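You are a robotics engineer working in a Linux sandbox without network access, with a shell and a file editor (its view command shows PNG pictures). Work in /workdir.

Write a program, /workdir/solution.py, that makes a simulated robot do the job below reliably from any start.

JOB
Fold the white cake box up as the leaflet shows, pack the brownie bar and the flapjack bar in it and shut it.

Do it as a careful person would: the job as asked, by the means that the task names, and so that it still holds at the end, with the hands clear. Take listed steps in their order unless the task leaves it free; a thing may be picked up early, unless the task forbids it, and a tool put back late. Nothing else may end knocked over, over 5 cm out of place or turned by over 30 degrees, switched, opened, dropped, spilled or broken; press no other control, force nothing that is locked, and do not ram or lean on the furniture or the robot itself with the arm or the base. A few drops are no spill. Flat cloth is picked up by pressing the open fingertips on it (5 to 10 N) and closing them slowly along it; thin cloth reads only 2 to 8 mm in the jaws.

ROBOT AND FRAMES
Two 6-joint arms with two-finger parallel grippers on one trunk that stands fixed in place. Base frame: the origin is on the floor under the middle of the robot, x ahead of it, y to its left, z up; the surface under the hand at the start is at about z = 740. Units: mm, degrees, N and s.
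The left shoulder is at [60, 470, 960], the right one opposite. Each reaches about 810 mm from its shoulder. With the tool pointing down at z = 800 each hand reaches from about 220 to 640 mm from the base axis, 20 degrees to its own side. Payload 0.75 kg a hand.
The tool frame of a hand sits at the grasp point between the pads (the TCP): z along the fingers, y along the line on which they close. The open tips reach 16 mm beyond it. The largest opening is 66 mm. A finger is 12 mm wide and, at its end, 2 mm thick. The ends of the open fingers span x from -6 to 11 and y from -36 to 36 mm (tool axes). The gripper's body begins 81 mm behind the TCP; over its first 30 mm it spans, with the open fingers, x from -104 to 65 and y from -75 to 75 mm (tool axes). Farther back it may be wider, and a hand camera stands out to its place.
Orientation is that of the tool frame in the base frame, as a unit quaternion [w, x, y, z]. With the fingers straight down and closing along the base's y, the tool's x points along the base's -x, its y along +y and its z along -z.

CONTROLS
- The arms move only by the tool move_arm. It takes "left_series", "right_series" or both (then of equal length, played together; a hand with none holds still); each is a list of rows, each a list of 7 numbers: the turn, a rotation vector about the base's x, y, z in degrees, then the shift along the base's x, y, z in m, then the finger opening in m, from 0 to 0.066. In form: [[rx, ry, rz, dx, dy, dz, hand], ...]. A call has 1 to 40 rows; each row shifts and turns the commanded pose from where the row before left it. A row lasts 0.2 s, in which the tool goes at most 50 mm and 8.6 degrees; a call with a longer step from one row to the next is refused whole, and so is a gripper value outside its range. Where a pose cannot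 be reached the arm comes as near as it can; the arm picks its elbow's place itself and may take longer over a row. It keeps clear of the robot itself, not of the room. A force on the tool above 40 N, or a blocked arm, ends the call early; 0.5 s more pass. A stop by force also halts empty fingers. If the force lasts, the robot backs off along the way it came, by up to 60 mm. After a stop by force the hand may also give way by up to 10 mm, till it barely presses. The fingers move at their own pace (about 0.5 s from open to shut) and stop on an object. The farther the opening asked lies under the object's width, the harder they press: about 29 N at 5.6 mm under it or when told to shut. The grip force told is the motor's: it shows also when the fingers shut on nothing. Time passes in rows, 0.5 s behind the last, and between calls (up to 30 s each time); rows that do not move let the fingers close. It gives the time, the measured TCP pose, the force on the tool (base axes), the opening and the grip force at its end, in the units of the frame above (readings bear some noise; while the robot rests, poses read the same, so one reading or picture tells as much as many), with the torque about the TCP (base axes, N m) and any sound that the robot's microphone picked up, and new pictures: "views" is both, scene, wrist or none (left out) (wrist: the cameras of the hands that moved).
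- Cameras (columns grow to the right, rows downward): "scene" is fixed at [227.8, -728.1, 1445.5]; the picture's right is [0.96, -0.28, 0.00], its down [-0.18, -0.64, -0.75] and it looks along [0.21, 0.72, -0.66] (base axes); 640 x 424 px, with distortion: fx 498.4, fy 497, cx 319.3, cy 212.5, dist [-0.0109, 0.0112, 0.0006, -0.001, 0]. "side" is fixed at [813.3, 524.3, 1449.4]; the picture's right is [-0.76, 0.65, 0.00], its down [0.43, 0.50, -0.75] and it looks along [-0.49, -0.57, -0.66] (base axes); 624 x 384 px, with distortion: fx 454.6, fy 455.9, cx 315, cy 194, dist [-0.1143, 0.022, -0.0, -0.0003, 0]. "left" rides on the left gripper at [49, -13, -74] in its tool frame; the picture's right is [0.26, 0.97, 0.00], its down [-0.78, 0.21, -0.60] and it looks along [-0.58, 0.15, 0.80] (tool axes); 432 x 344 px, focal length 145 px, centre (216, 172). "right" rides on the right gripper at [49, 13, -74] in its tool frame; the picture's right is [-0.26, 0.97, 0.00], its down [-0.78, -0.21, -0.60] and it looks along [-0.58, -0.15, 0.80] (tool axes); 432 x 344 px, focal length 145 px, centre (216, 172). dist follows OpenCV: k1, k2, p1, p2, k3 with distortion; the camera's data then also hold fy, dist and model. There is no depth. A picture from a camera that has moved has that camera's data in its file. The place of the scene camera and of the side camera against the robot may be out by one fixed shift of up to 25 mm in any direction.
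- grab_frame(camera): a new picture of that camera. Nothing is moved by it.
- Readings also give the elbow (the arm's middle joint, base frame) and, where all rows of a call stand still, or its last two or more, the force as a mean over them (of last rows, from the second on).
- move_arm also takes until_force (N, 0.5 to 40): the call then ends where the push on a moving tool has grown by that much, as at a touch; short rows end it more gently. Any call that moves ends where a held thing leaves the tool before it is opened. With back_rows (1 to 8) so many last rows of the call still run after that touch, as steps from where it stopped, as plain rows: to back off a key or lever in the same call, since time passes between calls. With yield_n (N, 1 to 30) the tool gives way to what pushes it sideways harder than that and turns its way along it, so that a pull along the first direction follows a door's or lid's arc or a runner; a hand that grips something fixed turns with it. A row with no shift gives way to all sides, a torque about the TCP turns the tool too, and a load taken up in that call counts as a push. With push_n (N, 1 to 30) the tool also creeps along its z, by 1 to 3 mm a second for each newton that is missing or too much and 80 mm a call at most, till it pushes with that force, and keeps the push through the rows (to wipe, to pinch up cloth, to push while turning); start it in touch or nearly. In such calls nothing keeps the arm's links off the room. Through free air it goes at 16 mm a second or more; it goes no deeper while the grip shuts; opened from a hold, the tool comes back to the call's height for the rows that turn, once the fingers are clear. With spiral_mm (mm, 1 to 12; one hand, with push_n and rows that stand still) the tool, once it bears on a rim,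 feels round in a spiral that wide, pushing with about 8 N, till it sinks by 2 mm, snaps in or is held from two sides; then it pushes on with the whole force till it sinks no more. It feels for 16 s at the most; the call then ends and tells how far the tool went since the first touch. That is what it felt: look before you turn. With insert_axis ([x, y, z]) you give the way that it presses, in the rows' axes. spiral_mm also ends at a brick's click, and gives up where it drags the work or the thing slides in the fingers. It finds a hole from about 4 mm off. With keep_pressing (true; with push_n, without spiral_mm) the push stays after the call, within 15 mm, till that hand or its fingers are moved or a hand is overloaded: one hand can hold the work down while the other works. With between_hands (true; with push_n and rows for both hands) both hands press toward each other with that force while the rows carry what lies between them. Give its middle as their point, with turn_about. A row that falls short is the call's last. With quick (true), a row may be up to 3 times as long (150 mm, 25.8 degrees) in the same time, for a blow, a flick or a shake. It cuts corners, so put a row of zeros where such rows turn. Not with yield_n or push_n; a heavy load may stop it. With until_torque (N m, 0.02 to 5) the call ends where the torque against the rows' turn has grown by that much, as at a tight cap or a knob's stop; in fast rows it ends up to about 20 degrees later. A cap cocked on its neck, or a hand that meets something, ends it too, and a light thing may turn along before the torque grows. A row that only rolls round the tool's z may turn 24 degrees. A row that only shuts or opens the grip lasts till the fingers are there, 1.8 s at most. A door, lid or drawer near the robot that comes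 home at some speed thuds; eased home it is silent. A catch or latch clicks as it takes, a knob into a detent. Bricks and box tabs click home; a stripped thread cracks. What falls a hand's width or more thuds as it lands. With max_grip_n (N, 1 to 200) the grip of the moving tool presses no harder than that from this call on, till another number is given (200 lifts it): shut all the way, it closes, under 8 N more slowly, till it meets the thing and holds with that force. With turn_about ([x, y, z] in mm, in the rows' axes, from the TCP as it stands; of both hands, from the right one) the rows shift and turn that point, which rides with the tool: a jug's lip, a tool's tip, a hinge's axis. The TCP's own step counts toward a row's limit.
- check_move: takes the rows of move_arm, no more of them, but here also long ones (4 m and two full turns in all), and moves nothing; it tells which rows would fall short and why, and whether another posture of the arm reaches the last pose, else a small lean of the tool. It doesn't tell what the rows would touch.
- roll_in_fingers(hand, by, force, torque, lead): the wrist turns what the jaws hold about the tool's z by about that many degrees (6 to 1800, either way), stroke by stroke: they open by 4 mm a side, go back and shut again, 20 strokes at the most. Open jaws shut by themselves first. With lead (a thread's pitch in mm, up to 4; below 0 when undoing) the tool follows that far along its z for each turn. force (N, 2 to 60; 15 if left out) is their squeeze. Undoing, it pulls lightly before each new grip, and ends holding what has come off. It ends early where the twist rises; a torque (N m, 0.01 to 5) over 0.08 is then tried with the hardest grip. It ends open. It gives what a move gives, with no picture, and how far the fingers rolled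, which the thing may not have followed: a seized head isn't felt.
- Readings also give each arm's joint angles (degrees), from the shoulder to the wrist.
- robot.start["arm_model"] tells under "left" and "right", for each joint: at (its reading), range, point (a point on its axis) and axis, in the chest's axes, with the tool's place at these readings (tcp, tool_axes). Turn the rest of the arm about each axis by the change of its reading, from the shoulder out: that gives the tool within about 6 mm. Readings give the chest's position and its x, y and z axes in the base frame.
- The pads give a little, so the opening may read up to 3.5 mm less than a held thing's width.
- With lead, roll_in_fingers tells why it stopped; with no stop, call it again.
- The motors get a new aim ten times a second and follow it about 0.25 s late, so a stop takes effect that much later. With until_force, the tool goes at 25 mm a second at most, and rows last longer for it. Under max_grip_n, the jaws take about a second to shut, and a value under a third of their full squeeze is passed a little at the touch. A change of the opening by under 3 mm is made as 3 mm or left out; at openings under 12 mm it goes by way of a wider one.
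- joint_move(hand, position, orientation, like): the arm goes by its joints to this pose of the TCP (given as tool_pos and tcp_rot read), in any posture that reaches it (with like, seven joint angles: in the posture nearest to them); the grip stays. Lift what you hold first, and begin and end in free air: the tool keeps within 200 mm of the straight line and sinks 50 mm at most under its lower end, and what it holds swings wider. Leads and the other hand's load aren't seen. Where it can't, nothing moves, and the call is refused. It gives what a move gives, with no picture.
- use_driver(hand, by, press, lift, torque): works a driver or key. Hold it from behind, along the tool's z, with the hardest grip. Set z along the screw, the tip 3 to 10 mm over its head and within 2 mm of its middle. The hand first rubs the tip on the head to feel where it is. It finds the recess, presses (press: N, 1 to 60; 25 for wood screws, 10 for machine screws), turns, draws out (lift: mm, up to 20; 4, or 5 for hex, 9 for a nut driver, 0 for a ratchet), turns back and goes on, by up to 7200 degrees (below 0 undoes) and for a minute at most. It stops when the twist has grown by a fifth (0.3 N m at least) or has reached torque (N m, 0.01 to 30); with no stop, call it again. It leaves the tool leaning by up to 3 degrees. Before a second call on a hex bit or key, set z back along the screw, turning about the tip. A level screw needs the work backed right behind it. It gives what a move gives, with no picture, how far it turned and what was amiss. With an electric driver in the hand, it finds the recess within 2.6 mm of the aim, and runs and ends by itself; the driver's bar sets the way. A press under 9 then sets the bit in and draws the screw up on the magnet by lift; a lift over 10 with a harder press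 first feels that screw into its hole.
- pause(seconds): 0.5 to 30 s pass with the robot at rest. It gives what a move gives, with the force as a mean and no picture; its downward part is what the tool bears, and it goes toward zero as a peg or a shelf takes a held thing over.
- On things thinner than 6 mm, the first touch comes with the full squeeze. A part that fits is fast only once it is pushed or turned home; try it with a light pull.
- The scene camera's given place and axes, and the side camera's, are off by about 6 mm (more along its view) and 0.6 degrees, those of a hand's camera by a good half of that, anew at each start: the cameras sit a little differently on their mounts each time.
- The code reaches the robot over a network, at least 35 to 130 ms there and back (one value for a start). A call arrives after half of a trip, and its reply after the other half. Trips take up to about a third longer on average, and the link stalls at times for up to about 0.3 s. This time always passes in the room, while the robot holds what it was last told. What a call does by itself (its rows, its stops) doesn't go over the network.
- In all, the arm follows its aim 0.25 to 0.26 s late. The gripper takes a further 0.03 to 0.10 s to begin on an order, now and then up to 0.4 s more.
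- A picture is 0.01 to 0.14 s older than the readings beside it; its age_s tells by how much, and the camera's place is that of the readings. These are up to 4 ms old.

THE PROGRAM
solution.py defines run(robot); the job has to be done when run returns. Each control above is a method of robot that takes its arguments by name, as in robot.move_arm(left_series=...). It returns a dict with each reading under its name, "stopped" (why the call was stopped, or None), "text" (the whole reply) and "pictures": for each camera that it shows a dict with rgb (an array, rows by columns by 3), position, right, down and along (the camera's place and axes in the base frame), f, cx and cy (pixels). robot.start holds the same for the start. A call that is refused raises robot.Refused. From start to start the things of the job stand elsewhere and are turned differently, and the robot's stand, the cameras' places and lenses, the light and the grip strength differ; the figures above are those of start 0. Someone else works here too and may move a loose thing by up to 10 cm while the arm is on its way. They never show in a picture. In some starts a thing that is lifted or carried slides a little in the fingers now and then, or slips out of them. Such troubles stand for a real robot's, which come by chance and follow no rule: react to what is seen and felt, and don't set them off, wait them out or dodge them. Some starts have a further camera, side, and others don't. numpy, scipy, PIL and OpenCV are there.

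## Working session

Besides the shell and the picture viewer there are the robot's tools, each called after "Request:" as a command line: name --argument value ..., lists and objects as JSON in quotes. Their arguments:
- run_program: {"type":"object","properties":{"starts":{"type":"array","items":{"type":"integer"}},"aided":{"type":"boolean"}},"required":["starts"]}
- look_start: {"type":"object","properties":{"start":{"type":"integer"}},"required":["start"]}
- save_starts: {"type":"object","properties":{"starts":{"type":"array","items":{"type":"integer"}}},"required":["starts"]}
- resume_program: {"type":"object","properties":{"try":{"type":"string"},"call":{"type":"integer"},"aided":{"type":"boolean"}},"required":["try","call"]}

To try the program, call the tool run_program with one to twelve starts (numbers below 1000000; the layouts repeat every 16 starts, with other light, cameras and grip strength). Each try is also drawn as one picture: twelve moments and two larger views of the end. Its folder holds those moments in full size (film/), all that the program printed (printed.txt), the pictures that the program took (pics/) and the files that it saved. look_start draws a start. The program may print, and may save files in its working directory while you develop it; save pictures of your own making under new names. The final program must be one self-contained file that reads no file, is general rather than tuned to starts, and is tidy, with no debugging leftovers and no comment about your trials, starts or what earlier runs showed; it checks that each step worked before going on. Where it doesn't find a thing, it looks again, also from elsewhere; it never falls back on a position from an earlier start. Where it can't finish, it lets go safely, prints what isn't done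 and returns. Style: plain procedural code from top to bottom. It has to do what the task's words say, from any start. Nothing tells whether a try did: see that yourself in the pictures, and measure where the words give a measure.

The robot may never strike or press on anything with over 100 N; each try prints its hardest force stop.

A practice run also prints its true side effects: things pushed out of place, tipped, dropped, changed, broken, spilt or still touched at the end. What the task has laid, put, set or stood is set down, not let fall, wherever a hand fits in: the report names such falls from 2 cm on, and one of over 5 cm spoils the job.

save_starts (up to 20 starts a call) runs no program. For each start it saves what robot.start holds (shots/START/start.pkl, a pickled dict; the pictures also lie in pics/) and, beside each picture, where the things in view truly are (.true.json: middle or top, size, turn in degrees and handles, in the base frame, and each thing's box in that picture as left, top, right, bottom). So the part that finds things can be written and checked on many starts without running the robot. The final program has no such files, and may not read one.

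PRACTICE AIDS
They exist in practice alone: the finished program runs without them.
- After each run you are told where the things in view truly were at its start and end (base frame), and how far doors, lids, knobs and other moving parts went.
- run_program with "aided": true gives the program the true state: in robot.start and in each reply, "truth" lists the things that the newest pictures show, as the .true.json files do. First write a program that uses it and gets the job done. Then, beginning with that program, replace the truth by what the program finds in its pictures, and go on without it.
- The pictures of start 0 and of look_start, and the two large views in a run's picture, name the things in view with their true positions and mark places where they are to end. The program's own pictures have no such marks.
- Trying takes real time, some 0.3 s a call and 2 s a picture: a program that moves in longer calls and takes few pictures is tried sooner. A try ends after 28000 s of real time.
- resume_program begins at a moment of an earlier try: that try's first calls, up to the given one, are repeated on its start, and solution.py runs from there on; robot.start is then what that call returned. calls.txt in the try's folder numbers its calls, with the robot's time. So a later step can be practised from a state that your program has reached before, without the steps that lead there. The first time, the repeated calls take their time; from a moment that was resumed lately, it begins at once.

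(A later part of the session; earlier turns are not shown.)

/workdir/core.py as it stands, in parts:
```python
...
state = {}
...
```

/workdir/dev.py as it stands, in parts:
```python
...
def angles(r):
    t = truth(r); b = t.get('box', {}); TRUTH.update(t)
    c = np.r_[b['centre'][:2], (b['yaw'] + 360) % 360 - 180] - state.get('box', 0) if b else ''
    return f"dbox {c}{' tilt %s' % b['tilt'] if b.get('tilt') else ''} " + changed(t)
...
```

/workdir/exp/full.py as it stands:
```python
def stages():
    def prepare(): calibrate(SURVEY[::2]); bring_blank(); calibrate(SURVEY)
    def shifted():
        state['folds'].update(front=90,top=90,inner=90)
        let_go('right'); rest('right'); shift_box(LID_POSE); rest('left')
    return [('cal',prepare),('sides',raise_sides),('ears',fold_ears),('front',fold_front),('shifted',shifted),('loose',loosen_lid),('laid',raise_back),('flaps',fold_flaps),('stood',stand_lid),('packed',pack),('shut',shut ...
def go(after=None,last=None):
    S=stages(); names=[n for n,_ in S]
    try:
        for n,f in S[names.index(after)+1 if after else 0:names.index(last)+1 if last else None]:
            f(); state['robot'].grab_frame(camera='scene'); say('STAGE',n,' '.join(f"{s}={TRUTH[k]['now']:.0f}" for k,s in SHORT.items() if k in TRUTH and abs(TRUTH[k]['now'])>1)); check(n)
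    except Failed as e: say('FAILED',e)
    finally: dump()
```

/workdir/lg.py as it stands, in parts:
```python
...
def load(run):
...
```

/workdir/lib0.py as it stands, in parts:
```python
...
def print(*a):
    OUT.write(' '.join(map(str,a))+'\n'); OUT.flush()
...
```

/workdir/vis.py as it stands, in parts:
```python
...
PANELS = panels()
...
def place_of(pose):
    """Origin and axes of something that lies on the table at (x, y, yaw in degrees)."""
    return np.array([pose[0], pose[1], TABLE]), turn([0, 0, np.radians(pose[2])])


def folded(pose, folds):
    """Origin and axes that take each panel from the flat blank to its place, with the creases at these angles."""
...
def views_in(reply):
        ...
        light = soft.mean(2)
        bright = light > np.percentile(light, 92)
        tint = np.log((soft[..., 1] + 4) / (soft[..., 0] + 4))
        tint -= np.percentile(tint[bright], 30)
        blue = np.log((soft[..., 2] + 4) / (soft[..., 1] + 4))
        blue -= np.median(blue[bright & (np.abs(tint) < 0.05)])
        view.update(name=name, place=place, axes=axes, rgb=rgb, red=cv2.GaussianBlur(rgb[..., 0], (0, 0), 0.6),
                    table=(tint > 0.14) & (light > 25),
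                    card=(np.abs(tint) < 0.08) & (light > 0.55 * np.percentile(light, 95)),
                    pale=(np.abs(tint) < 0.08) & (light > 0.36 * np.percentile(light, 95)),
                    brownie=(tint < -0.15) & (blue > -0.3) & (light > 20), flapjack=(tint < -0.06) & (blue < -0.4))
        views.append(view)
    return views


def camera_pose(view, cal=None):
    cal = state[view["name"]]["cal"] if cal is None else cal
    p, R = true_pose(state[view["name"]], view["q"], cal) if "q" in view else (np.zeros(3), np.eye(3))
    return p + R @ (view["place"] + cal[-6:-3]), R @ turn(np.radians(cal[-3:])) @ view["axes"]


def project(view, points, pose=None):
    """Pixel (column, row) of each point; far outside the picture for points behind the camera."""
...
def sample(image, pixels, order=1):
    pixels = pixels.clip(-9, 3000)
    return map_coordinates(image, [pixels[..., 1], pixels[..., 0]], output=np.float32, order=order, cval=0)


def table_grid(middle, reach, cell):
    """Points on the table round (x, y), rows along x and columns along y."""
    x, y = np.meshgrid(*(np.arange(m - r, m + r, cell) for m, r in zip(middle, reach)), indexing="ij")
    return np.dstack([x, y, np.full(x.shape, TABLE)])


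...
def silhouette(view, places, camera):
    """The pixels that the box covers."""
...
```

```bash
cd /workdir && cat >> vis.py <<'E'


def crease_angle(views, name, angles, expected):
    """The angle at which a panel, with all that hangs on it, covers the most card and the least bare table."""
    moving = {name}
    for panel, (parent, _, _) in PANELS.items():
        if parent in moving:
            moving.add(panel)
    scores = -3.0 * np.abs(np.array(angles) - expected)
    for view in views:
        camera, places = camera_pose(view), folded(state["box"], state["folds"])
        still = silhouette(view, {panel: places[panel] for panel in places if panel not in moving}, camera)
        evidence = (view["pale"] * 1.0 * over_table(view, camera) - view["table"]) * (1 - cv2.dilate(still, np.ones((5, 5))))
        area = (np.linalg.norm(places[name][0] + places[name][1] @ PANELS[name][2].mean(0) - camera[0]) / view["f"]) ** 2
        for i, angle in enumerate(angles):
            places = folded(state["box"], {**state["folds"], name: angle})
            scores[i] += area * (evidence * silhouette(view, {panel: places[panel] for panel in moving}, camera)).sum()
    return angles[int(scores.argmax())]


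# ---------------------------------------------------------------- the table

TABLE_GRID = table_grid((450, -50), (400, 750), 5.0)


def map_table(views, covered):
    """Keep how far each point is from the nearest one that isn't bare table; the covered outlines count as bare."""
    votes = sum(sample(view["table"] * 1.0 - view["pale"], project(view, TABLE_GRID), 0) for view in views)
    bare = (votes > 0).astype(np.uint8)
    for outline in covered:
        corners = np.round((outline[:, :2] - TABLE_GRID[0, 0, :2])[:, ::-1] / 5).astype(np.int32)
        cv2.polylines(cv2.fillPoly(bare, [corners], 1), [corners], True, 1, 5)
    bare = cv2.morphologyEx(cv2.morphologyEx(bare, cv2.MORPH_CLOSE, np.ones((5, 5))), cv2.MORPH_OPEN, np.ones((5, 5)))
    state["room"] = 5 * (cv2.distanceTransform(bare, cv2.DIST_L2, 5) - cv2.distanceTransform(1 - bare, cv2.DIST_L2, 5))


def room_at(points):
    """Distance from these points to the end of the bare table, below zero beyond it."""
    return sample(state["room"], (points[..., :2] - TABLE_GRID[0, 0, :2])[..., ::-1] / 5)


def over_table(view, camera):
    """The pixels that would show bare table if the box were gone."""
    mask = np.zeros(view["red"].shape, np.uint8)
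    near = (state["room"] > 10) & (np.linalg.norm(TABLE_GRID[..., :2] - state["box"][:2], axis=2) < 500)
    for contour in cv2.findContours(near.astype(np.uint8), cv2.RETR_EXTERNAL, cv2.CHAIN_APPROX_NONE)[0]:
        points = TABLE_GRID[contour[:, 0, 1], contour[:, 0, 0]]
        cv2.fillPoly(mask, [np.round(project(view, points, camera).clip(-4000, 4000)).astype(np.int32)], 1)
    return mask
E
sed -i 's|                    card=(np.abs(tint) < 0.08) & (light > 0.55 \* np.percentile(light, 95)),|&\n                    pale=(np.abs(tint) < 0.08) \& (light > 0.36 * np.percentile(light, 95)),|' vis.py
cat > t5.py <<'E'
exec(open('lg.py').read())
import glob
ims=[]
for run in ['060_start0','062_start1','062_start4','062_start5']+[g.split('/')[1] for g in sorted(glob.glob('runs/*_start6'))[-1:]]:
    try: V=load(run)
    except Exception as e: print(run,e); continue
    vs=[v for (n,c),v in V.items() if n<14]
    t=[v for v in vs if 'box' in v][0]; box=t['box']
    cov=[o+PANELS[n][2]@A.T for n,(o,A) in folded(box,{}).items()]
    for b in ('brownie bar','flapjack bar'):
        T=[v['truth'][b] for v in vs if b in v['truth']][0]; o,A=place_of((*T['centre'][:2],T['yaw'])); cov.append(o+np.array([(-23,-50,0),(23,-50,0),(23,50,0),(-23,50,0)])@A.T)
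    map_table(vs,cov); im=cv2.applyColorMap(np.clip(128+state['room']*1.0+60*np.sign(state['room']),0,255).astype('u1'),cv2.COLORMAP_JET)
    for c in cov: cv2.polylines(im,[np.round((c[:,:2]-TABLE_GRID[0,0,:2])[:,::-1]/5).astype('i4')],True,(0,0,0))
    ims.append(im[::-1,::-1]); print(run,len(vs))
while len(ims)<6: ims.append(ims[0]*0)
cv2.imwrite('v/m.png',cv2.resize(np.vstack([np.hstack(ims[:3]),np.hstack(ims[3:])]),None,fx=1.4,fy=1.4))
E
python3 t5.py
```

```text
060_start0 19
062_start1 16
062_start4 16
062_start5 16
013_start6 16
```

View /workdir/v/m.png

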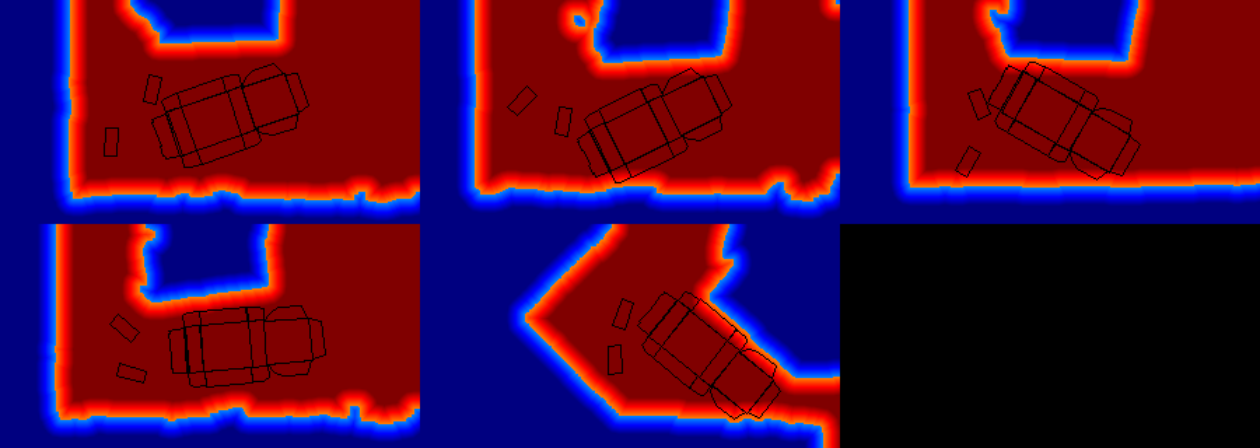

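```bash
cd /workdir; ls; wc -l core.py vis.py job*.py dev.py exp/full.py; cat b.sh sum.sh d.sh out.sh; cat core.py
```

```text
CAL.pkl
__pycache__
b.sh
ba.py
cal.py
calfix.py
core.py
d.sh
d1.py
dev.py
dr.py
dry.py
exp
fit0.py
fits.pkl
geo.py
half.npy
job1.py
job2.py
job2_old.py
job3.py
job3_old.py
job3_pre.py
job4.py
job5.py
kin.py
lay.py
lay2.py
leaf.py
lg.py
lib0.py
mk.sh
mont.py
off.py
out.sh
pickposes.py
pics
plot.py
poses.pkl
rect.py
runs
shots
solution.py
st.py
start0
sum.sh
t1.py
t2.py
t3.py
t5.py
tips.py
tipsdev.py
top.py
trk.py
trk2.py
trk3.py
trk4.py
v
vis.py
vis_old.py
  295 core.py
  300 vis.py
  221 job1.py
  106 job2.py
   72 job2_old.py
   62 job3.py
   91 job3_old.py
   65 job3_pre.py
   72 job4.py
  165 job5.py
   89 dev.py
   13 exp/full.py
 1551 total
#!/bin/bash
cd /workdir; ./mk.sh core.py vis.py job[0-9].py dev.py exp/full.py exp/$1.py
#!/bin/bash
# compact summary of the last run call
n=${1:-$(ls -d /workdir/runs/* | tail -1 | xargs basename | cut -c1-3)}
for d in /workdir/runs/${n}_*; do echo "== $(basename $d) blanks:$(grep -c ' blank ' $d/out.txt) lifts: $(grep -o 'tipped [0-9.]*' $d/out.txt | cut -d' ' -f2 | tr '\n' ' ') pinches:$(grep -c ' pinch ' $d/out.txt) grips: $(grep -E '[0-9] gripped' $d/out.txt | cut -d' ' -f3,4 | tr '\n' ',')"
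grep -E 'STAGE (sides|ears|front|flaps|shut)|STOP|FAILED|TEXT|packed False' $d/out.txt | sed -E 's/STAGE (front|flaps|shut) RS=[0-9]+ LS=[0-9]+ RFE=[0-9]+ LFE=[0-9]+ RBE=[0-9]+ LBE=[0-9]+/\1/; s/STAGE //; s/ RFE=-.*//; s/stopped in //; s/the force on the tool passed its limit//; s/\(the read.*//' | cut -c1-110 | tr '\n' '|'; echo; done
#!/bin/bash
cd /workdir; E=$1 python3 dr.py core.py vis.py job[0-9].py d1.py 2>&1 | tail -${2:-20} | cut -c1-125
#!/bin/bash
n=$(ls -d /workdir/runs/* | tail -1 | xargs basename | cut -c1-3); for d in /workdir/runs/${n}_*; do echo "== $d"; if [ -n "$1" ]; then grep -E "$1" $d/out.txt; else cat $d/out.txt; fi; done
import numpy as np
import cv2
from scipy.ndimage import map_coordinates
from scipy.optimize import least_squares
from scipy.spatial.transform import Rotation

# ---------------------------------------------------------------- geometry

HANDS = ("left", "right")
TABLE = 740.0
TIP = np.array([3.5, 0.0, 16.0])            # middle of the shut fingers' edge, tool frame
JOINTS = [0, 1, 3, 4, 5, 6]                 # the readings list a fixed joint too
STIFFNESS = np.array([200.0, 260, 230, 70, 150, 70])    # N m per radian at each joint
state = {}


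class Failed(Exception):
    """A step could not be done."""


def unit(v):
    v = np.asarray(v, float)
    return v / np.linalg.norm(v)


def turn(rotvec):
    return cv2.Rodrigues(np.asarray(rotvec, float))[0]


def rotvec(R):
    return Rotation.from_matrix(R).as_rotvec()


def frame(z, y):
    """Tool axes with the fingers along z, closing as nearly along y as can be."""
    z = unit(z)
    y = unit(y - z * np.dot(y, z))
    return np.column_stack([np.cross(y, z), y, z])


def read_pose(reply, hand):
    w, x, y, z = reply[hand + "_tcp_rot"]
    return np.array(reply[hand + "_tool_pos"], float), Rotation.from_quat([x, y, z, w]).as_matrix()


# ---------------------------------------------------------------- arm model

def forward(arm, q):
    """TCP, tool axes, joint points and joint axes at the joint angles q."""
    R, t, points, axes = np.eye(3), np.zeros(3), np.empty((6, 3)), np.empty((6, 3))
    for i in range(6):
        points[i], axes[i] = R @ arm["point"][i] + t, R @ arm["axis"][i]
        R = R @ turn(arm["axis"][i] * (q[i] - arm["at"][i]))
        t = points[i] - R @ arm["point"][i]
    return R @ arm["tcp"] + t, R @ arm["axes"], points, axes


def inverse(arm, p, R, q):
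    """Joint angles near q for a pose, and the distance that is left."""
    q = q.copy()
    for _ in range(40):
        p0, R0, points, axes = forward(arm, q)
        error = np.concatenate([p - p0, 200 * cv2.Rodrigues(R @ R0.T)[0].ravel()])
        if np.abs(error).max() < 0.01:
            break
        J = np.vstack([np.cross(axes, p0 - points).T, 200 * axes.T])
        step = np.linalg.solve(J.T @ J + np.eye(6), J.T @ error)
        q = np.clip(q + step * min(1, 0.4 / (np.abs(step).max() + 1e-12)), *arm["range"].T)
    return q, np.linalg.norm(error)


def gravity(arm, q):
    """Rough torque of the arm's own weight at each joint, N m."""
    p, R, points, axes = forward(arm, q)
    masses = ((1, 0.8, 0.3 * points[1] + 0.7 * points[2]), (2, 0.32, (points[2] + points[3]) / 2),
              (3, 0.41, 0.3 * points[3] + 0.7 * points[4]), (4, 0.12, (points[4] + points[5]) / 2),
              (5, 0.6, p + R @ [-20, 0, -105]))
    torque = np.zeros(6)
    for last, mass, at in masses:
        lever = at - points[:last + 1]
        torque[:last + 1] += 0.00981 * mass * (axes[:last + 1, 1] * lever[:, 0] - axes[:last + 1, 0] * lever[:, 1])
    return torque


def true_pose(arm, q, cal=None):
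    """Where the TCP really is at the joint readings q.  cal: joint zeros, tilt and shift of the foot, camera mount."""
    cal = arm["cal"] if cal is None else cal
    p, R = forward(arm, q + np.radians(cal[:6]))[:2]
    tilt, foot = turn(np.radians(cal[6:9])), arm["point"][1]
    return foot + tilt @ (p - foot) + cal[9:12], tilt @ R


def joints_for(arm, p, R, q):
    """Joint readings at which the TCP really has this pose."""
    cal = arm["cal"]
    tilt, foot, zero = turn(np.radians(cal[6:9])), arm["point"][1], np.radians(cal[:6])
    q, left = inverse(arm, foot + tilt.T @ (p - foot - cal[9:12]), tilt.T @ R, q + zero)
    return q - zero, left


def take_readings(reply):
    for hand in HANDS:
        arm = state[hand]
        if hand + "_tool_pos" in reply:
            q = np.radians(np.array(reply[hand + "_joint angles"])[JOINTS])
            p, R = read_pose(reply, hand)
            for _ in range(2):
                p0, R0, points, axes = forward(arm, q)
                J = np.vstack([np.cross(axes, p0 - points).T, 80 * axes.T])
                q = q + np.linalg.solve(J.T @ J + 1500 * np.eye(6), J.T @ np.r_[p - p0, 80 * rotvec(R @ R0.T)])
            arm["q"], arm["width"] = q, reply[hand + "_width"]
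            arm["force"] = np.array(reply[hand + "_wrist_force"])
    return reply


def set_up(robot):
    state.clear()
    state.update(robot=robot, folds={})
    start = robot.start
    chest, axes = np.array(start["chest position"], float), np.array(start["chest axes"], float)
    for hand in HANDS:
        model = start["arm_model"][hand]
        state[hand] = {
            "at": np.radians(np.array(model["at"])[JOINTS]),
            "range": np.radians(np.array(model["range"])[JOINTS]),
            "point": np.array(model["point"])[JOINTS] + [0, 0, round(chest[2])],
            "axis": np.array([unit(a) for a in np.array(model["axis"])[JOINTS]]),
            "tcp": np.array(model["tcp"]) + [0, 0, round(chest[2])],
            "axes": Rotation.from_matrix(np.array(model["tool_axes"]).T).as_matrix(),
            "cal": np.zeros(18),
            "lead": np.zeros((2, 6)),
            "push": np.zeros(3),
            "astray": False,
            "opening": float(start[hand + "_width"])}
    take_readings(start)
    for hand in HANDS:
        arm = state[hand]
        arm["aim"] = arm["q"] + dead_band(arm, arm["q"]).mean(0)
        arm["goal"] = true_pose(arm, arm["q"])


# ---------------------------------------------------------------- motion

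def dead_band(arm, q):
    """How far the command has to lead each joint to move it down (row 0) and up (row 1)."""
    torque = gravity(arm, q)
    sag = -torque * [0, 0.21, 0.12, 0.5, 0.1, 0]
    friction = np.array([0.18, 0.45 + 0.1 * abs(torque[1]), 0.55, 0.2, 0.27, 0.25])
    return np.radians([sag - friction, sag + friction]) + arm["lead"]


def interpolate(hand, way, step, degrees):
    """Short steps from the hand's last goal through waypoints (position, axes, opening[, force of the fingertips])."""
    arm = state[hand]
    (p0, R0), w0, f0, poses = arm["goal"], arm["opening"], arm["push"], []
    for p, R, w, *force in way:
        p, R, w = p0 if p is None else np.asarray(p, float), R0 if R is None else R, w0 if w is None else w
        f = np.asarray(force[0], float) if force else np.zeros(3)
        rv = rotvec(R @ R0.T)
        a, b = p0 + R0 @ TIP, p + R @ TIP
        n = int(max(np.linalg.norm(b - a) / step, np.degrees(np.linalg.norm(rv)) / degrees, np.linalg.norm(f - f0) / 8)) + 1
        for t in np.arange(1, n + 1) / n:
            Rt = turn(rv * t) @ R0
            poses.append((a + t * (b - a) - Rt @ TIP, Rt, w, f0 + t * (f - f0)))
        p0, R0, w0, f0 = p, R, w, f
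    return poses


def force_lead(arm, q, force):
    """How far the command has to lead each joint for the fingertips to push with this force."""
    p, R, points, axes = forward(arm, q)
    return np.cross(axes, p + R @ TIP - points) @ force / 1000 / STIFFNESS


def rows_for(hand, poses):
    """move_arm rows that lead the joints through the poses, with their friction fed forward."""
    arm = state[hand]
    q, at, aim, rows = arm["q"], arm["q"].copy(), arm["aim"].copy(), []
    p0, R0 = forward(arm, aim)[:2]
    way, push = np.zeros(6), arm["push"]
    for p, R, w, force in poses:
        q, left = joints_for(arm, p, R, q)
        if left > 3:
            raise Failed("the %s hand can't reach %s" % (hand, np.round(p)))
        band = dead_band(arm, q) + force_lead(arm, q, force)
        moved = np.abs(q - at) > np.radians([0.04, 0.05, 0.08, 0.15, 0.1, 0.2])
        urged = np.where(moved, q - at, force_lead(arm, q, force - push))
        driven = np.abs(urged) > 0.0006
        way = np.where(driven, np.sign(urged), way)
        at, push = np.where(moved, q, at), force
        aim = np.where(driven, q + np.where(way > 0, band[1], band[0]), np.clip(aim, at + band[0], at + band[1]))
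        p1, R1 = forward(arm, aim)[:2]
        rv = np.degrees(rotvec(R1 @ R0.T))
        n = int(max(np.linalg.norm(p1 - p0) / 48, np.linalg.norm(rv) / 8.4)) + 1
        rows += [[*(rv / n).tolist(), *((p1 - p0) / n / 1000).tolist(), min(66.0, max(0.0, float(w))) / 1000]] * n
        p0, R0 = p1, R1
    return rows, {"aim": aim, "wanted": q, "way": way, "goal": poses[-1][:2], "opening": poses[-1][2],
                  "push": poses[-1][3]}


def move(left=None, right=None, step=25.0, degrees=6.0, free=True, **options):
    """Move the hands through their waypoints; in free air the friction estimate learns from the result."""
    series, plans = {}, {}
    for hand, way in (("left", left), ("right", right)):
        if way is not None:
            way = [way] if isinstance(way, tuple) else way
            series[hand], plans[hand] = rows_for(hand, interpolate(hand, way, step, degrees))
    count = max(len(rows) for rows in series.values()) + 1
    for hand, rows in series.items():
        rows += [[0.0] * 6 + [rows[-1][6]]] * (count - len(rows))
    views = options.pop("views", None)
    for first in range(0, count, 40):
        if views and first + 40 >= count:
            options["views"] = views
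        reply = take_readings(state["robot"].move_arm(
            **{hand + "_series": rows[first:first + 40] for hand, rows in series.items()}, **options))
        if reply["stopped"]:
            break
    for hand, plan in plans.items():
        arm = state[hand]
        arm.update(plan)
        if free and arm["astray"]:
            arm["aim"], arm["astray"] = arm["aim"] + arm["q"] - plan["wanted"], False
        elif free and not reply["stopped"]:
            miss = np.clip(plan["wanted"] - arm["q"], -0.03, 0.03)
            arm["lead"] += miss * np.where(plan["way"] == [[-1], [1]], 0.8, 0.4) * (plan["way"] != 0)
    if reply["stopped"]:
        for arm in (state[hand] for hand in HANDS):
            arm.update(aim=arm["q"].copy(), goal=true_pose(arm, arm["q"]), push=np.zeros(3), astray=True,
                       lead=arm["lead"] - arm["lead"].mean(0))
    return reply


def bear(hand, force):
    """Let the fingertips, where they now touch, push with this force."""
    arm = state[hand]
    lead = force_lead(arm, arm["q"], force)
    band = dead_band(arm, arm["q"])
    aim = arm["q"] + lead + band.mean(0) + np.clip(lead / 0.003, -1, 1) * (band[1] - band[0]) / 2
    (p0, R0), (p1, R1) = forward(arm, arm["aim"])[:2], forward(arm, aim)[:2]
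    row = [*(np.degrees(rotvec(R1 @ R0.T)) / 4).tolist(), *((p1 - p0) / 4000).tolist(), arm["opening"] / 1000]
    take_readings(state["robot"].move_arm(**{hand + "_series": [row] * 4}))
    arm["aim"], arm["goal"], arm["push"] = aim, true_pose(arm, arm["q"]), np.asarray(force, float)


def tip_of(hand):
    p, R = true_pose(state[hand], state[hand]["q"])
    return p + R @ TIP


def miss_of(hand):
    p, R = state[hand]["goal"]
    return tip_of(hand) - (p + R @ TIP)


def settle(*hands, within=1.2, tries=4):
    """Repeat the last goal till the fingertips are on it."""
    for _ in range(tries):
        off = [hand for hand in hands if np.linalg.norm(miss_of(hand)) > within]
        if not off:
            break
        move(**{hand: (None, None, None) for hand in off})


def posture(hand, pose):
    """Joint angles for a pose with the wrist bent the usual way, or None if it is out of reach."""
    arm = state[hand]
    for roll in (0.0, 2.0, -2.0):
        q, left = joints_for(arm, *pose[:2], np.array([0.9, 0.4, 1.3, 0.0, 1.0, roll]))
        if left < 0.5 and q[4] > 0.15 and q[2] > 0.3 and abs(q[3]) < 2.4 and abs(q[5]) < 2.95:
            return q
    return None


def swing(hand, pose, start=None):
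    """Waypoints that take the arm to a pose by its joints."""
    arm = state[hand]
    q0 = joints_for(arm, *(start or arm["goal"])[:2], arm["q"])[0]
    q1 = posture(hand, pose)
    if q1 is None:
        raise Failed("the %s hand can't reach %s" % (hand, np.round(pose[0])))
    count = int(np.abs(q1 - q0).max() / 0.1) + 1
    return [(*true_pose(arm, q0 + (q1 - q0) * (i + 1) / count), pose[2]) for i in range(count)]


def raised(pose, height):
    """The pose with its fingertips at least this high over the table."""
    p, R = pose[:2]
    return p + [0, 0, max(0.0, TABLE + height - (p + R @ TIP)[2])], R, pose[2] if len(pose) > 2 else None


def travel(hand, pose, height=110.0, **options):
    """Go up to a safe height, across, and down to the pose."""
    up = raised(state[hand]["goal"], height)
    return move(**{hand: [up] + swing(hand, raised(pose, height), up) + [pose]}, step=35, degrees=8, **options)
```

```bash
cd /workdir; cat vis.py
```

```text
# ---------------------------------------------------------------- the blank

# Box frame: origin under the middle of the floor, Y toward the front wall, X across, Z up.
CARD = 3.0
BAR = np.array([46.0, 100.0, 18.0])
BAR_END = np.array([(-23, 19), (23, 19), (23, 50), (-23, 50)], float)


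def panels():
    """Each panel of the flat blank: its parent, the direction away from its hinge, and its corners from the hinge round."""
    def whole(*half):
        return list(half) + [(-x, y) for x, y in half[::-1]]

    table = {"floor": (None, (0, 0), whole((81.5, -86.7), (81.5, 86.7))),
             "front": ("floor", (0, 1), whole((83.3, 86.7), (83.3, 139.7))),
             "top": ("front", (0, 1), whole((83.3, 139.7), (83.3, 146.3))),
             "inner": ("top", (0, 1), whole((79.2, 146.3), (76.1, 198.8), (62, 198.8), (62, 201.7), (28, 201.7), (28, 198.8))),
             "back": ("floor", (0, -1), whole((81.8, -86.7), (81.8, -139.7))),
             "lid": ("back", (0, -1), whole((77.1, -139.7), (77.1, -303))),
             "flap": ("lid", (0, -1), whole((72.7, -303), (60.7, -347.9)))}
    ear = np.array([(83, 83.2), (83, 143.6), (123, 143.6), (133.1, 123.5), (133.1, 83.2)])
    wing = np.array([(77.1, -145.5), (91.7, -150.7), (106.6, -166.6), (122.4, -195.2), (122.4, -278.9), (77.1, -296.6)])
    for side in (-1, 1):
        table["side", side] = "floor", (side, 0), np.array([(81.5, -84), (135, -84), (135, 84), (81.5, 84)]) * [side, 1]
        table["wing", side] = "lid", (side, 0), wing * [side, 1]
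        for end in (-1, 1):
            table["ear", side, end] = ("side", side), (0, end), ear * [side, end]
    return {name: (parent, np.array([*outward, 0.0]), np.c_[corners, np.full(len(corners), CARD / 2)])
            for name, (parent, outward, corners) in table.items()}


def border(corners, spacing=6.0):
    """Points round a panel, with the border's direction at each."""
    points, along = [], []
    for a, b in zip(corners, np.roll(corners, -1, 0)):
        length = np.linalg.norm(b - a)
        if length > 10:
            for t in np.linspace(2.5 / length, 1 - 2.5 / length, max(2, int(length / spacing))):
                points.append(a + t * (b - a))
                along.append((b - a) / length)
    return np.array(points), np.array(along)


PANELS = panels()
BORDERS = {name: border(corners) for name, (_, _, corners) in PANELS.items()}


def place_of(pose):
    """Origin and axes of something that lies on the table at (x, y, yaw in degrees)."""
    return np.array([pose[0], pose[1], TABLE]), turn([0, 0, np.radians(pose[2])])


def folded(pose, folds):
    """Origin and axes that take each panel from the flat blank to its place, with the creases at these angles."""
    places = {"floor": place_of(pose)}
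    for name, (parent, outward, corners) in PANELS.items():
        if parent:
            origin, axes = places[parent]
            bent = axes @ turn(np.array([outward[1], -outward[0], 0]) * np.radians(folds.get(name, 0)))
            places[name] = origin + (axes - bent) @ corners[0], bent
    return places


# ---------------------------------------------------------------- cameras

def views_in(reply):
    """The pictures of a reply, each with its camera's data and its pixels sorted by colour."""
    views = []
    for name, picture in (reply.get("pictures") or {}).items():
        view = {key: picture[key] for key in ("f", "fy", "cx", "cy", "dist") if key in picture}
        place = np.array(picture["position"], float)
        axes = Rotation.from_matrix(np.column_stack([picture["right"], picture["down"], picture["along"]])).as_matrix()
        if name in HANDS:
            arm = state[name]
            p, R = forward(arm, arm["q"])[:2]
            place, axes = arm.setdefault("mount", (R.T @ (place - p), R.T @ axes))
            view["q"] = arm["q"].copy()
        else:
            state.setdefault(name, {"cal": np.zeros(6)})
        rgb = np.asarray(picture["rgb"], np.float32)
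        soft = cv2.GaussianBlur(rgb, (0, 0), 1.2)
        light = soft.mean(2)
        bright = light > np.percentile(light, 92)
        tint = np.log((soft[..., 1] + 4) / (soft[..., 0] + 4))
        tint -= np.percentile(tint[bright], 30)
        blue = np.log((soft[..., 2] + 4) / (soft[..., 1] + 4))
        blue -= np.median(blue[bright & (np.abs(tint) < 0.05)])
        view.update(name=name, place=place, axes=axes, rgb=rgb, red=cv2.GaussianBlur(rgb[..., 0], (0, 0), 0.6),
                    table=(tint > 0.14) & (light > 25),
                    card=(np.abs(tint) < 0.08) & (light > 0.55 * np.percentile(light, 95)),
                    pale=(np.abs(tint) < 0.08) & (light > 0.36 * np.percentile(light, 95)),
                    brownie=(tint < -0.15) & (blue > -0.3) & (light > 20), flapjack=(tint < -0.06) & (blue < -0.4))
        views.append(view)
    return views


def camera_pose(view, cal=None):
    cal = state[view["name"]]["cal"] if cal is None else cal
    p, R = true_pose(state[view["name"]], view["q"], cal) if "q" in view else (np.zeros(3), np.eye(3))
    return p + R @ (view["place"] + cal[-6:-3]), R @ turn(np.radians(cal[-3:])) @ view["axes"]


def project(view, points, pose=None):
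    """Pixel (column, row) of each point; far outside the picture for points behind the camera."""
    place, axes = pose or camera_pose(view)
    local = (points - place) @ axes
    x, y = (local[..., :2] / np.maximum(local[..., 2:], 1e-3)).T
    if "dist" in view:
        k1, k2, p1, p2, k3 = view["dist"]
        r = np.minimum(x * x + y * y, 1.5)
        gain = 1 + k1 * r + k2 * r ** 2 + k3 * r ** 3
        x, y = x * gain + 2 * p1 * x * y + p2 * (r + 2 * x * x), y * gain + p1 * (r + 2 * y * y) + 2 * p2 * x * y
    return np.array([view["f"] * x + view["cx"], view.get("fy", view["f"]) * y + view["cy"]]).T - 0.5


def sample(image, pixels, order=1):
    pixels = pixels.clip(-9, 3000)
    return map_coordinates(image, [pixels[..., 1], pixels[..., 0]], output=np.float32, order=order, cval=0)


def table_grid(middle, reach, cell):
    """Points on the table round (x, y), rows along x and columns along y."""
    x, y = np.meshgrid(*(np.arange(m - r, m + r, cell) for m, r in zip(middle, reach)), indexing="ij")
    return np.dstack([x, y, np.full(x.shape, TABLE)])


def best_match(seen, grid, shapes, margin, yaws):
    """Score and pose (x, y, yaw) at which `seen` is highest inside the shapes and lowest round them."""
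    cell = grid[1, 0, 0] - grid[0, 0, 0]
    reach = int((np.linalg.norm(np.vstack(shapes), axis=1).max() + margin) / cell) + 1
    seen = np.pad(seen.astype(np.float32), reach)
    disc = cv2.getStructuringElement(cv2.MORPH_ELLIPSE, (2 * int(margin / cell) + 1,) * 2)
    best = (-np.inf, None)
    for yaw in yaws:
        inside = np.zeros((2 * reach + 1, 2 * reach + 1), np.uint8)
        for shape in shapes:
            corners = shape @ place_of((0, 0, yaw))[1][:2, :2].T / cell + reach
            cv2.fillPoly(inside, [np.round(corners[:, ::-1] * 16).astype(np.int32)], 1, shift=4)
        around = cv2.dilate(inside, disc) - inside
        score = cv2.matchTemplate(seen, (inside / inside.sum() - around / around.sum()).astype(np.float32), cv2.TM_CCORR)
        spot = np.unravel_index(score.argmax(), score.shape)
        if score[spot] > best[0]:
            best = (score[spot], np.array([*grid[spot][:2], yaw]))
    return best


def search_bar(views, name, near=None, floor=0.0):
    """Score (1 at best) and pose of a bar's two coloured ends; its length lies along the pose's Y."""
    def match(grid, yaws):
        seen, count = 0.0, 0.0
        for view in views:
            low, high = (project(view, grid + [0, 0, floor + height]) for height in (1, BAR[2] - 1))
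            colour = np.minimum(sample(view[name], low), sample(view[name], high))
            other = np.maximum(*(sample(view["table"] | view["card"], pixels) for pixels in (low, high)))
            weight = view["f"] / np.linalg.norm(grid - camera_pose(view)[0], axis=2)
            seen, count = seen + colour * weight, count + np.maximum(colour, other) * weight
        return best_match(seen / (count + 0.05), grid, [BAR_END, -BAR_END], 10, yaws)

    rough = match(table_grid(*((near[:2], (150, 150)) if near is not None else ((450, 0), (330, 560))), 4.0), range(0, 180, 10))[1]
    return match(table_grid(rough[:2], (75, 75), 1.0), rough[2] + np.arange(-10, 10.1, 1.0))


# ---------------------------------------------------------------- finding and measuring the box

def search_blank(views):
    """Score and rough pose of the flat blank: where its outline has card inside and table outside."""
    grid = table_grid((450, -100), (410, 700), 5.0)
    seen = sum(sample(view["card"] * 1.0 - view["table"], project(view, grid), 0) for view in views)
    return best_match(np.clip(seen, -1.5, 1.5), grid, [corners[:, :2] for _, _, corners in PANELS.values()], 25, range(-180, 180, 4))


def silhouette(view, places, camera):
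    """The pixels that the box covers."""
    mask = np.zeros(view["red"].shape, np.uint8)
    for name, (origin, axes) in places.items():
        corners = PANELS[name][2]
        ring = np.linspace(corners, np.roll(corners, -1, 0), 8, axis=1).reshape(-1, 3) @ axes.T + origin
        pixels = project(view, ring, camera).clip(-4000, 4000)
        cv2.fillPoly(mask, [np.round(pixels * 16).astype(np.int32)], 1, shift=4)
    return cv2.morphologyEx(mask, cv2.MORPH_CLOSE, np.ones((3, 3), np.uint8))


def find_edges(view, places, names, reach):
    """The points of the panels' outline that show as card against table within `reach` pixels, and where they show."""
    camera, edges = camera_pose(view), []
    covered = silhouette(view, places, camera)
    steps = np.arange(-reach - 4, reach + 4.01, 0.5)
    for name in names:
        (origin, axes), (flat, along) = places[name], BORDERS[name]
        flat = flat + [0, 0, np.sign((camera[0] - origin) @ axes[:, 2] - CARD / 2)]
        pixels = project(view, origin + flat @ axes.T, camera)
        normal = (project(view, origin + (flat + along) @ axes.T, camera) - pixels)[:, ::-1] * [-1, 1]
        normal /= np.linalg.norm(normal, axis=1)[:, None] + 1e-9
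        normal *= (sample(covered, pixels - 3.5 * normal, 0) - sample(covered, pixels + 3.5 * normal, 0))[:, None]
        line = pixels[:, None] + steps[None, :, None] * normal[:, None]
        red = sample(view["red"], line)
        drop = (red[:, 7:-9] - red[:, 9:-7]) * sample(view["table"], line[:, 16:], 0) * sample(view["card"], line[:, :-16], 0)
        k = drop.argmax(1).clip(1, drop.shape[1] - 2)
        a, b, c = (drop[np.arange(len(k)), k + i] for i in (-1, 0, 1))
        found = (b > 8) & (a > 0) & (c > 0) & (b >= a) & (b >= c)
        offset = steps[k + 8] + 0.5 * np.clip(0.5 * (a - c) / np.minimum(a - 2 * b + c, -1e-6), -1, 1)
        edges.append((name, flat[found], (pixels + offset[:, None] * normal)[found], normal[found]))
    return edges


def edge_errors(view, edges, places, cal):
    points = np.vstack([places[name][0] + flat @ places[name][1].T for name, flat, _, _ in edges])
    seen, normal = (np.vstack([edge[i] for edge in edges]) for i in (2, 3))
    return ((project(view, points, camera_pose(view, cal)) - seen) * normal).sum(1)


ARM_DOUBT = np.array([0.5, 0.5, 0.5, 2.5, 2.5, 2.5, 0.4, 0.4, 0.4, 5, 5, 3, 4, 4, 4, 0.7, 0.7, 0.7])
CAMERA_DOUBT = np.array([15, 15, 15, 0.7, 0.7, 0.7])


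def fit_box(views, reaches, creases=(), names=PANELS, calibrate=False):
    """Fit the box's pose and the angles of some creases, and if asked the errors of arms and cameras, to the pictures.

    Returns how many edge points of each picture agree with the fit."""
    def places_at(x):
        return folded(x[:3], {**state["folds"], **dict(zip(creases, x[3:]))})

    cameras = sorted({view["name"] for view in views}) if calibrate else []
    shape = 3 + len(creases)
    sizes = np.cumsum([shape] + [len(state[camera]["cal"]) for camera in cameras])
    slots = {camera: np.arange(sizes[i], sizes[i + 1]) for i, camera in enumerate(cameras)}
    x = np.concatenate([state["box"], [state["folds"].get(name, 0) for name in creases]] + [state[camera]["cal"] for camera in cameras])
    prior = np.concatenate([x[:shape], np.zeros(len(x) - shape)])
    doubt = np.concatenate([[30, 30, 10], [3] * len(creases)] + [ARM_DOUBT if camera in HANDS else CAMERA_DOUBT for camera in cameras])
    for reach in reaches:
        scale = max(0.5, reach / 6)
        found = [find_edges(view, places_at(x), names, reach) for view in views]
        for _ in range(3):
            H, g, agreeing = np.diag(1.0 / doubt ** 2), (x - prior) / doubt ** 2, []
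            trials = [places_at(y) for y in x[:shape] + 0.01 * np.eye(shape + 1, shape, -1)]
            for view, edges in zip(views, found):
                cal, slot = (x[slots[view["name"]]], slots[view["name"]]) if calibrate else (None, np.arange(0))
                errors = np.array([edge_errors(view, edges, places, cal) for places in trials]
                                  + [edge_errors(view, edges, trials[0], cal + step) for step in 0.01 * np.eye(len(slot))])
                e, J, slot = errors[0], (errors[1:] - errors[0]).T / 0.01, np.r_[0:shape, slot]
                weight = 1 / (1 + (e / scale) ** 2) / max(1.0, scale) ** 2
                H[np.ix_(slot, slot)] += J.T @ (J * weight[:, None])
                g[slot] += J.T @ (e * weight)
                agreeing.append(int((np.abs(e) < 1.5).sum()))
            x = x - np.linalg.solve(H, g)
        state["box"] = x[:3]
        state["folds"].update(zip(creases, x[3:shape]))
        for camera in cameras:
            state[camera]["cal"] = x[slots[camera]]
    return np.array(agreeing)


def crease_angle(views, name, angles, expected):
    """The angle at which a panel, with all that hangs on it, covers the most card and the least bare table."""
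    moving = {name}
    for panel, (parent, _, _) in PANELS.items():
        if parent in moving:
            moving.add(panel)
    scores = -3.0 * np.abs(np.array(angles) - expected)
    for view in views:
        camera, places = camera_pose(view), folded(state["box"], state["folds"])
        still = silhouette(view, {panel: places[panel] for panel in places if panel not in moving}, camera)
        evidence = (view["pale"] * 1.0 * over_table(view, camera) - view["table"]) * (1 - cv2.dilate(still, np.ones((5, 5))))
        area = (np.linalg.norm(places[name][0] + places[name][1] @ PANELS[name][2].mean(0) - camera[0]) / view["f"]) ** 2
        for i, angle in enumerate(angles):
            places = folded(state["box"], {**state["folds"], name: angle})
            scores[i] += area * (evidence * silhouette(view, {panel: places[panel] for panel in moving}, camera)).sum()
    return angles[int(scores.argmax())]


# ---------------------------------------------------------------- the table

TABLE_GRID = table_grid((450, -50), (400, 750), 5.0)


def map_table(views, covered):
    """Keep how far each point is from the nearest one that isn't bare table; the covered outlines count as bare."""
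    votes = sum(sample(view["table"] * 1.0 - view["pale"], project(view, TABLE_GRID), 0) for view in views)
    bare = (votes > 0).astype(np.uint8)
    for outline in covered:
        corners = np.round((outline[:, :2] - TABLE_GRID[0, 0, :2])[:, ::-1] / 5).astype(np.int32)
        cv2.polylines(cv2.fillPoly(bare, [corners], 1), [corners], True, 1, 5)
    bare = cv2.morphologyEx(cv2.morphologyEx(bare, cv2.MORPH_CLOSE, np.ones((5, 5))), cv2.MORPH_OPEN, np.ones((5, 5)))
    state["room"] = 5 * (cv2.distanceTransform(bare, cv2.DIST_L2, 5) - cv2.distanceTransform(1 - bare, cv2.DIST_L2, 5))


def room_at(points):
    """Distance from these points to the end of the bare table, below zero beyond it."""
    return sample(state["room"], (points[..., :2] - TABLE_GRID[0, 0, :2])[..., ::-1] / 5)


def over_table(view, camera):
    """The pixels that would show bare table if the box were gone."""
    mask = np.zeros(view["red"].shape, np.uint8)
    near = (state["room"] > 10) & (np.linalg.norm(TABLE_GRID[..., :2] - state["box"][:2], axis=2) < 500)
    for contour in cv2.findContours(near.astype(np.uint8), cv2.RETR_EXTERNAL, cv2.CHAIN_APPROX_NONE)[0]:
        points = TABLE_GRID[contour[:, 0, 1], contour[:, 0, 0]]
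        cv2.fillPoly(mask, [np.round(project(view, points, camera).clip(-4000, 4000)).astype(np.int32)], 1)
    return mask
```

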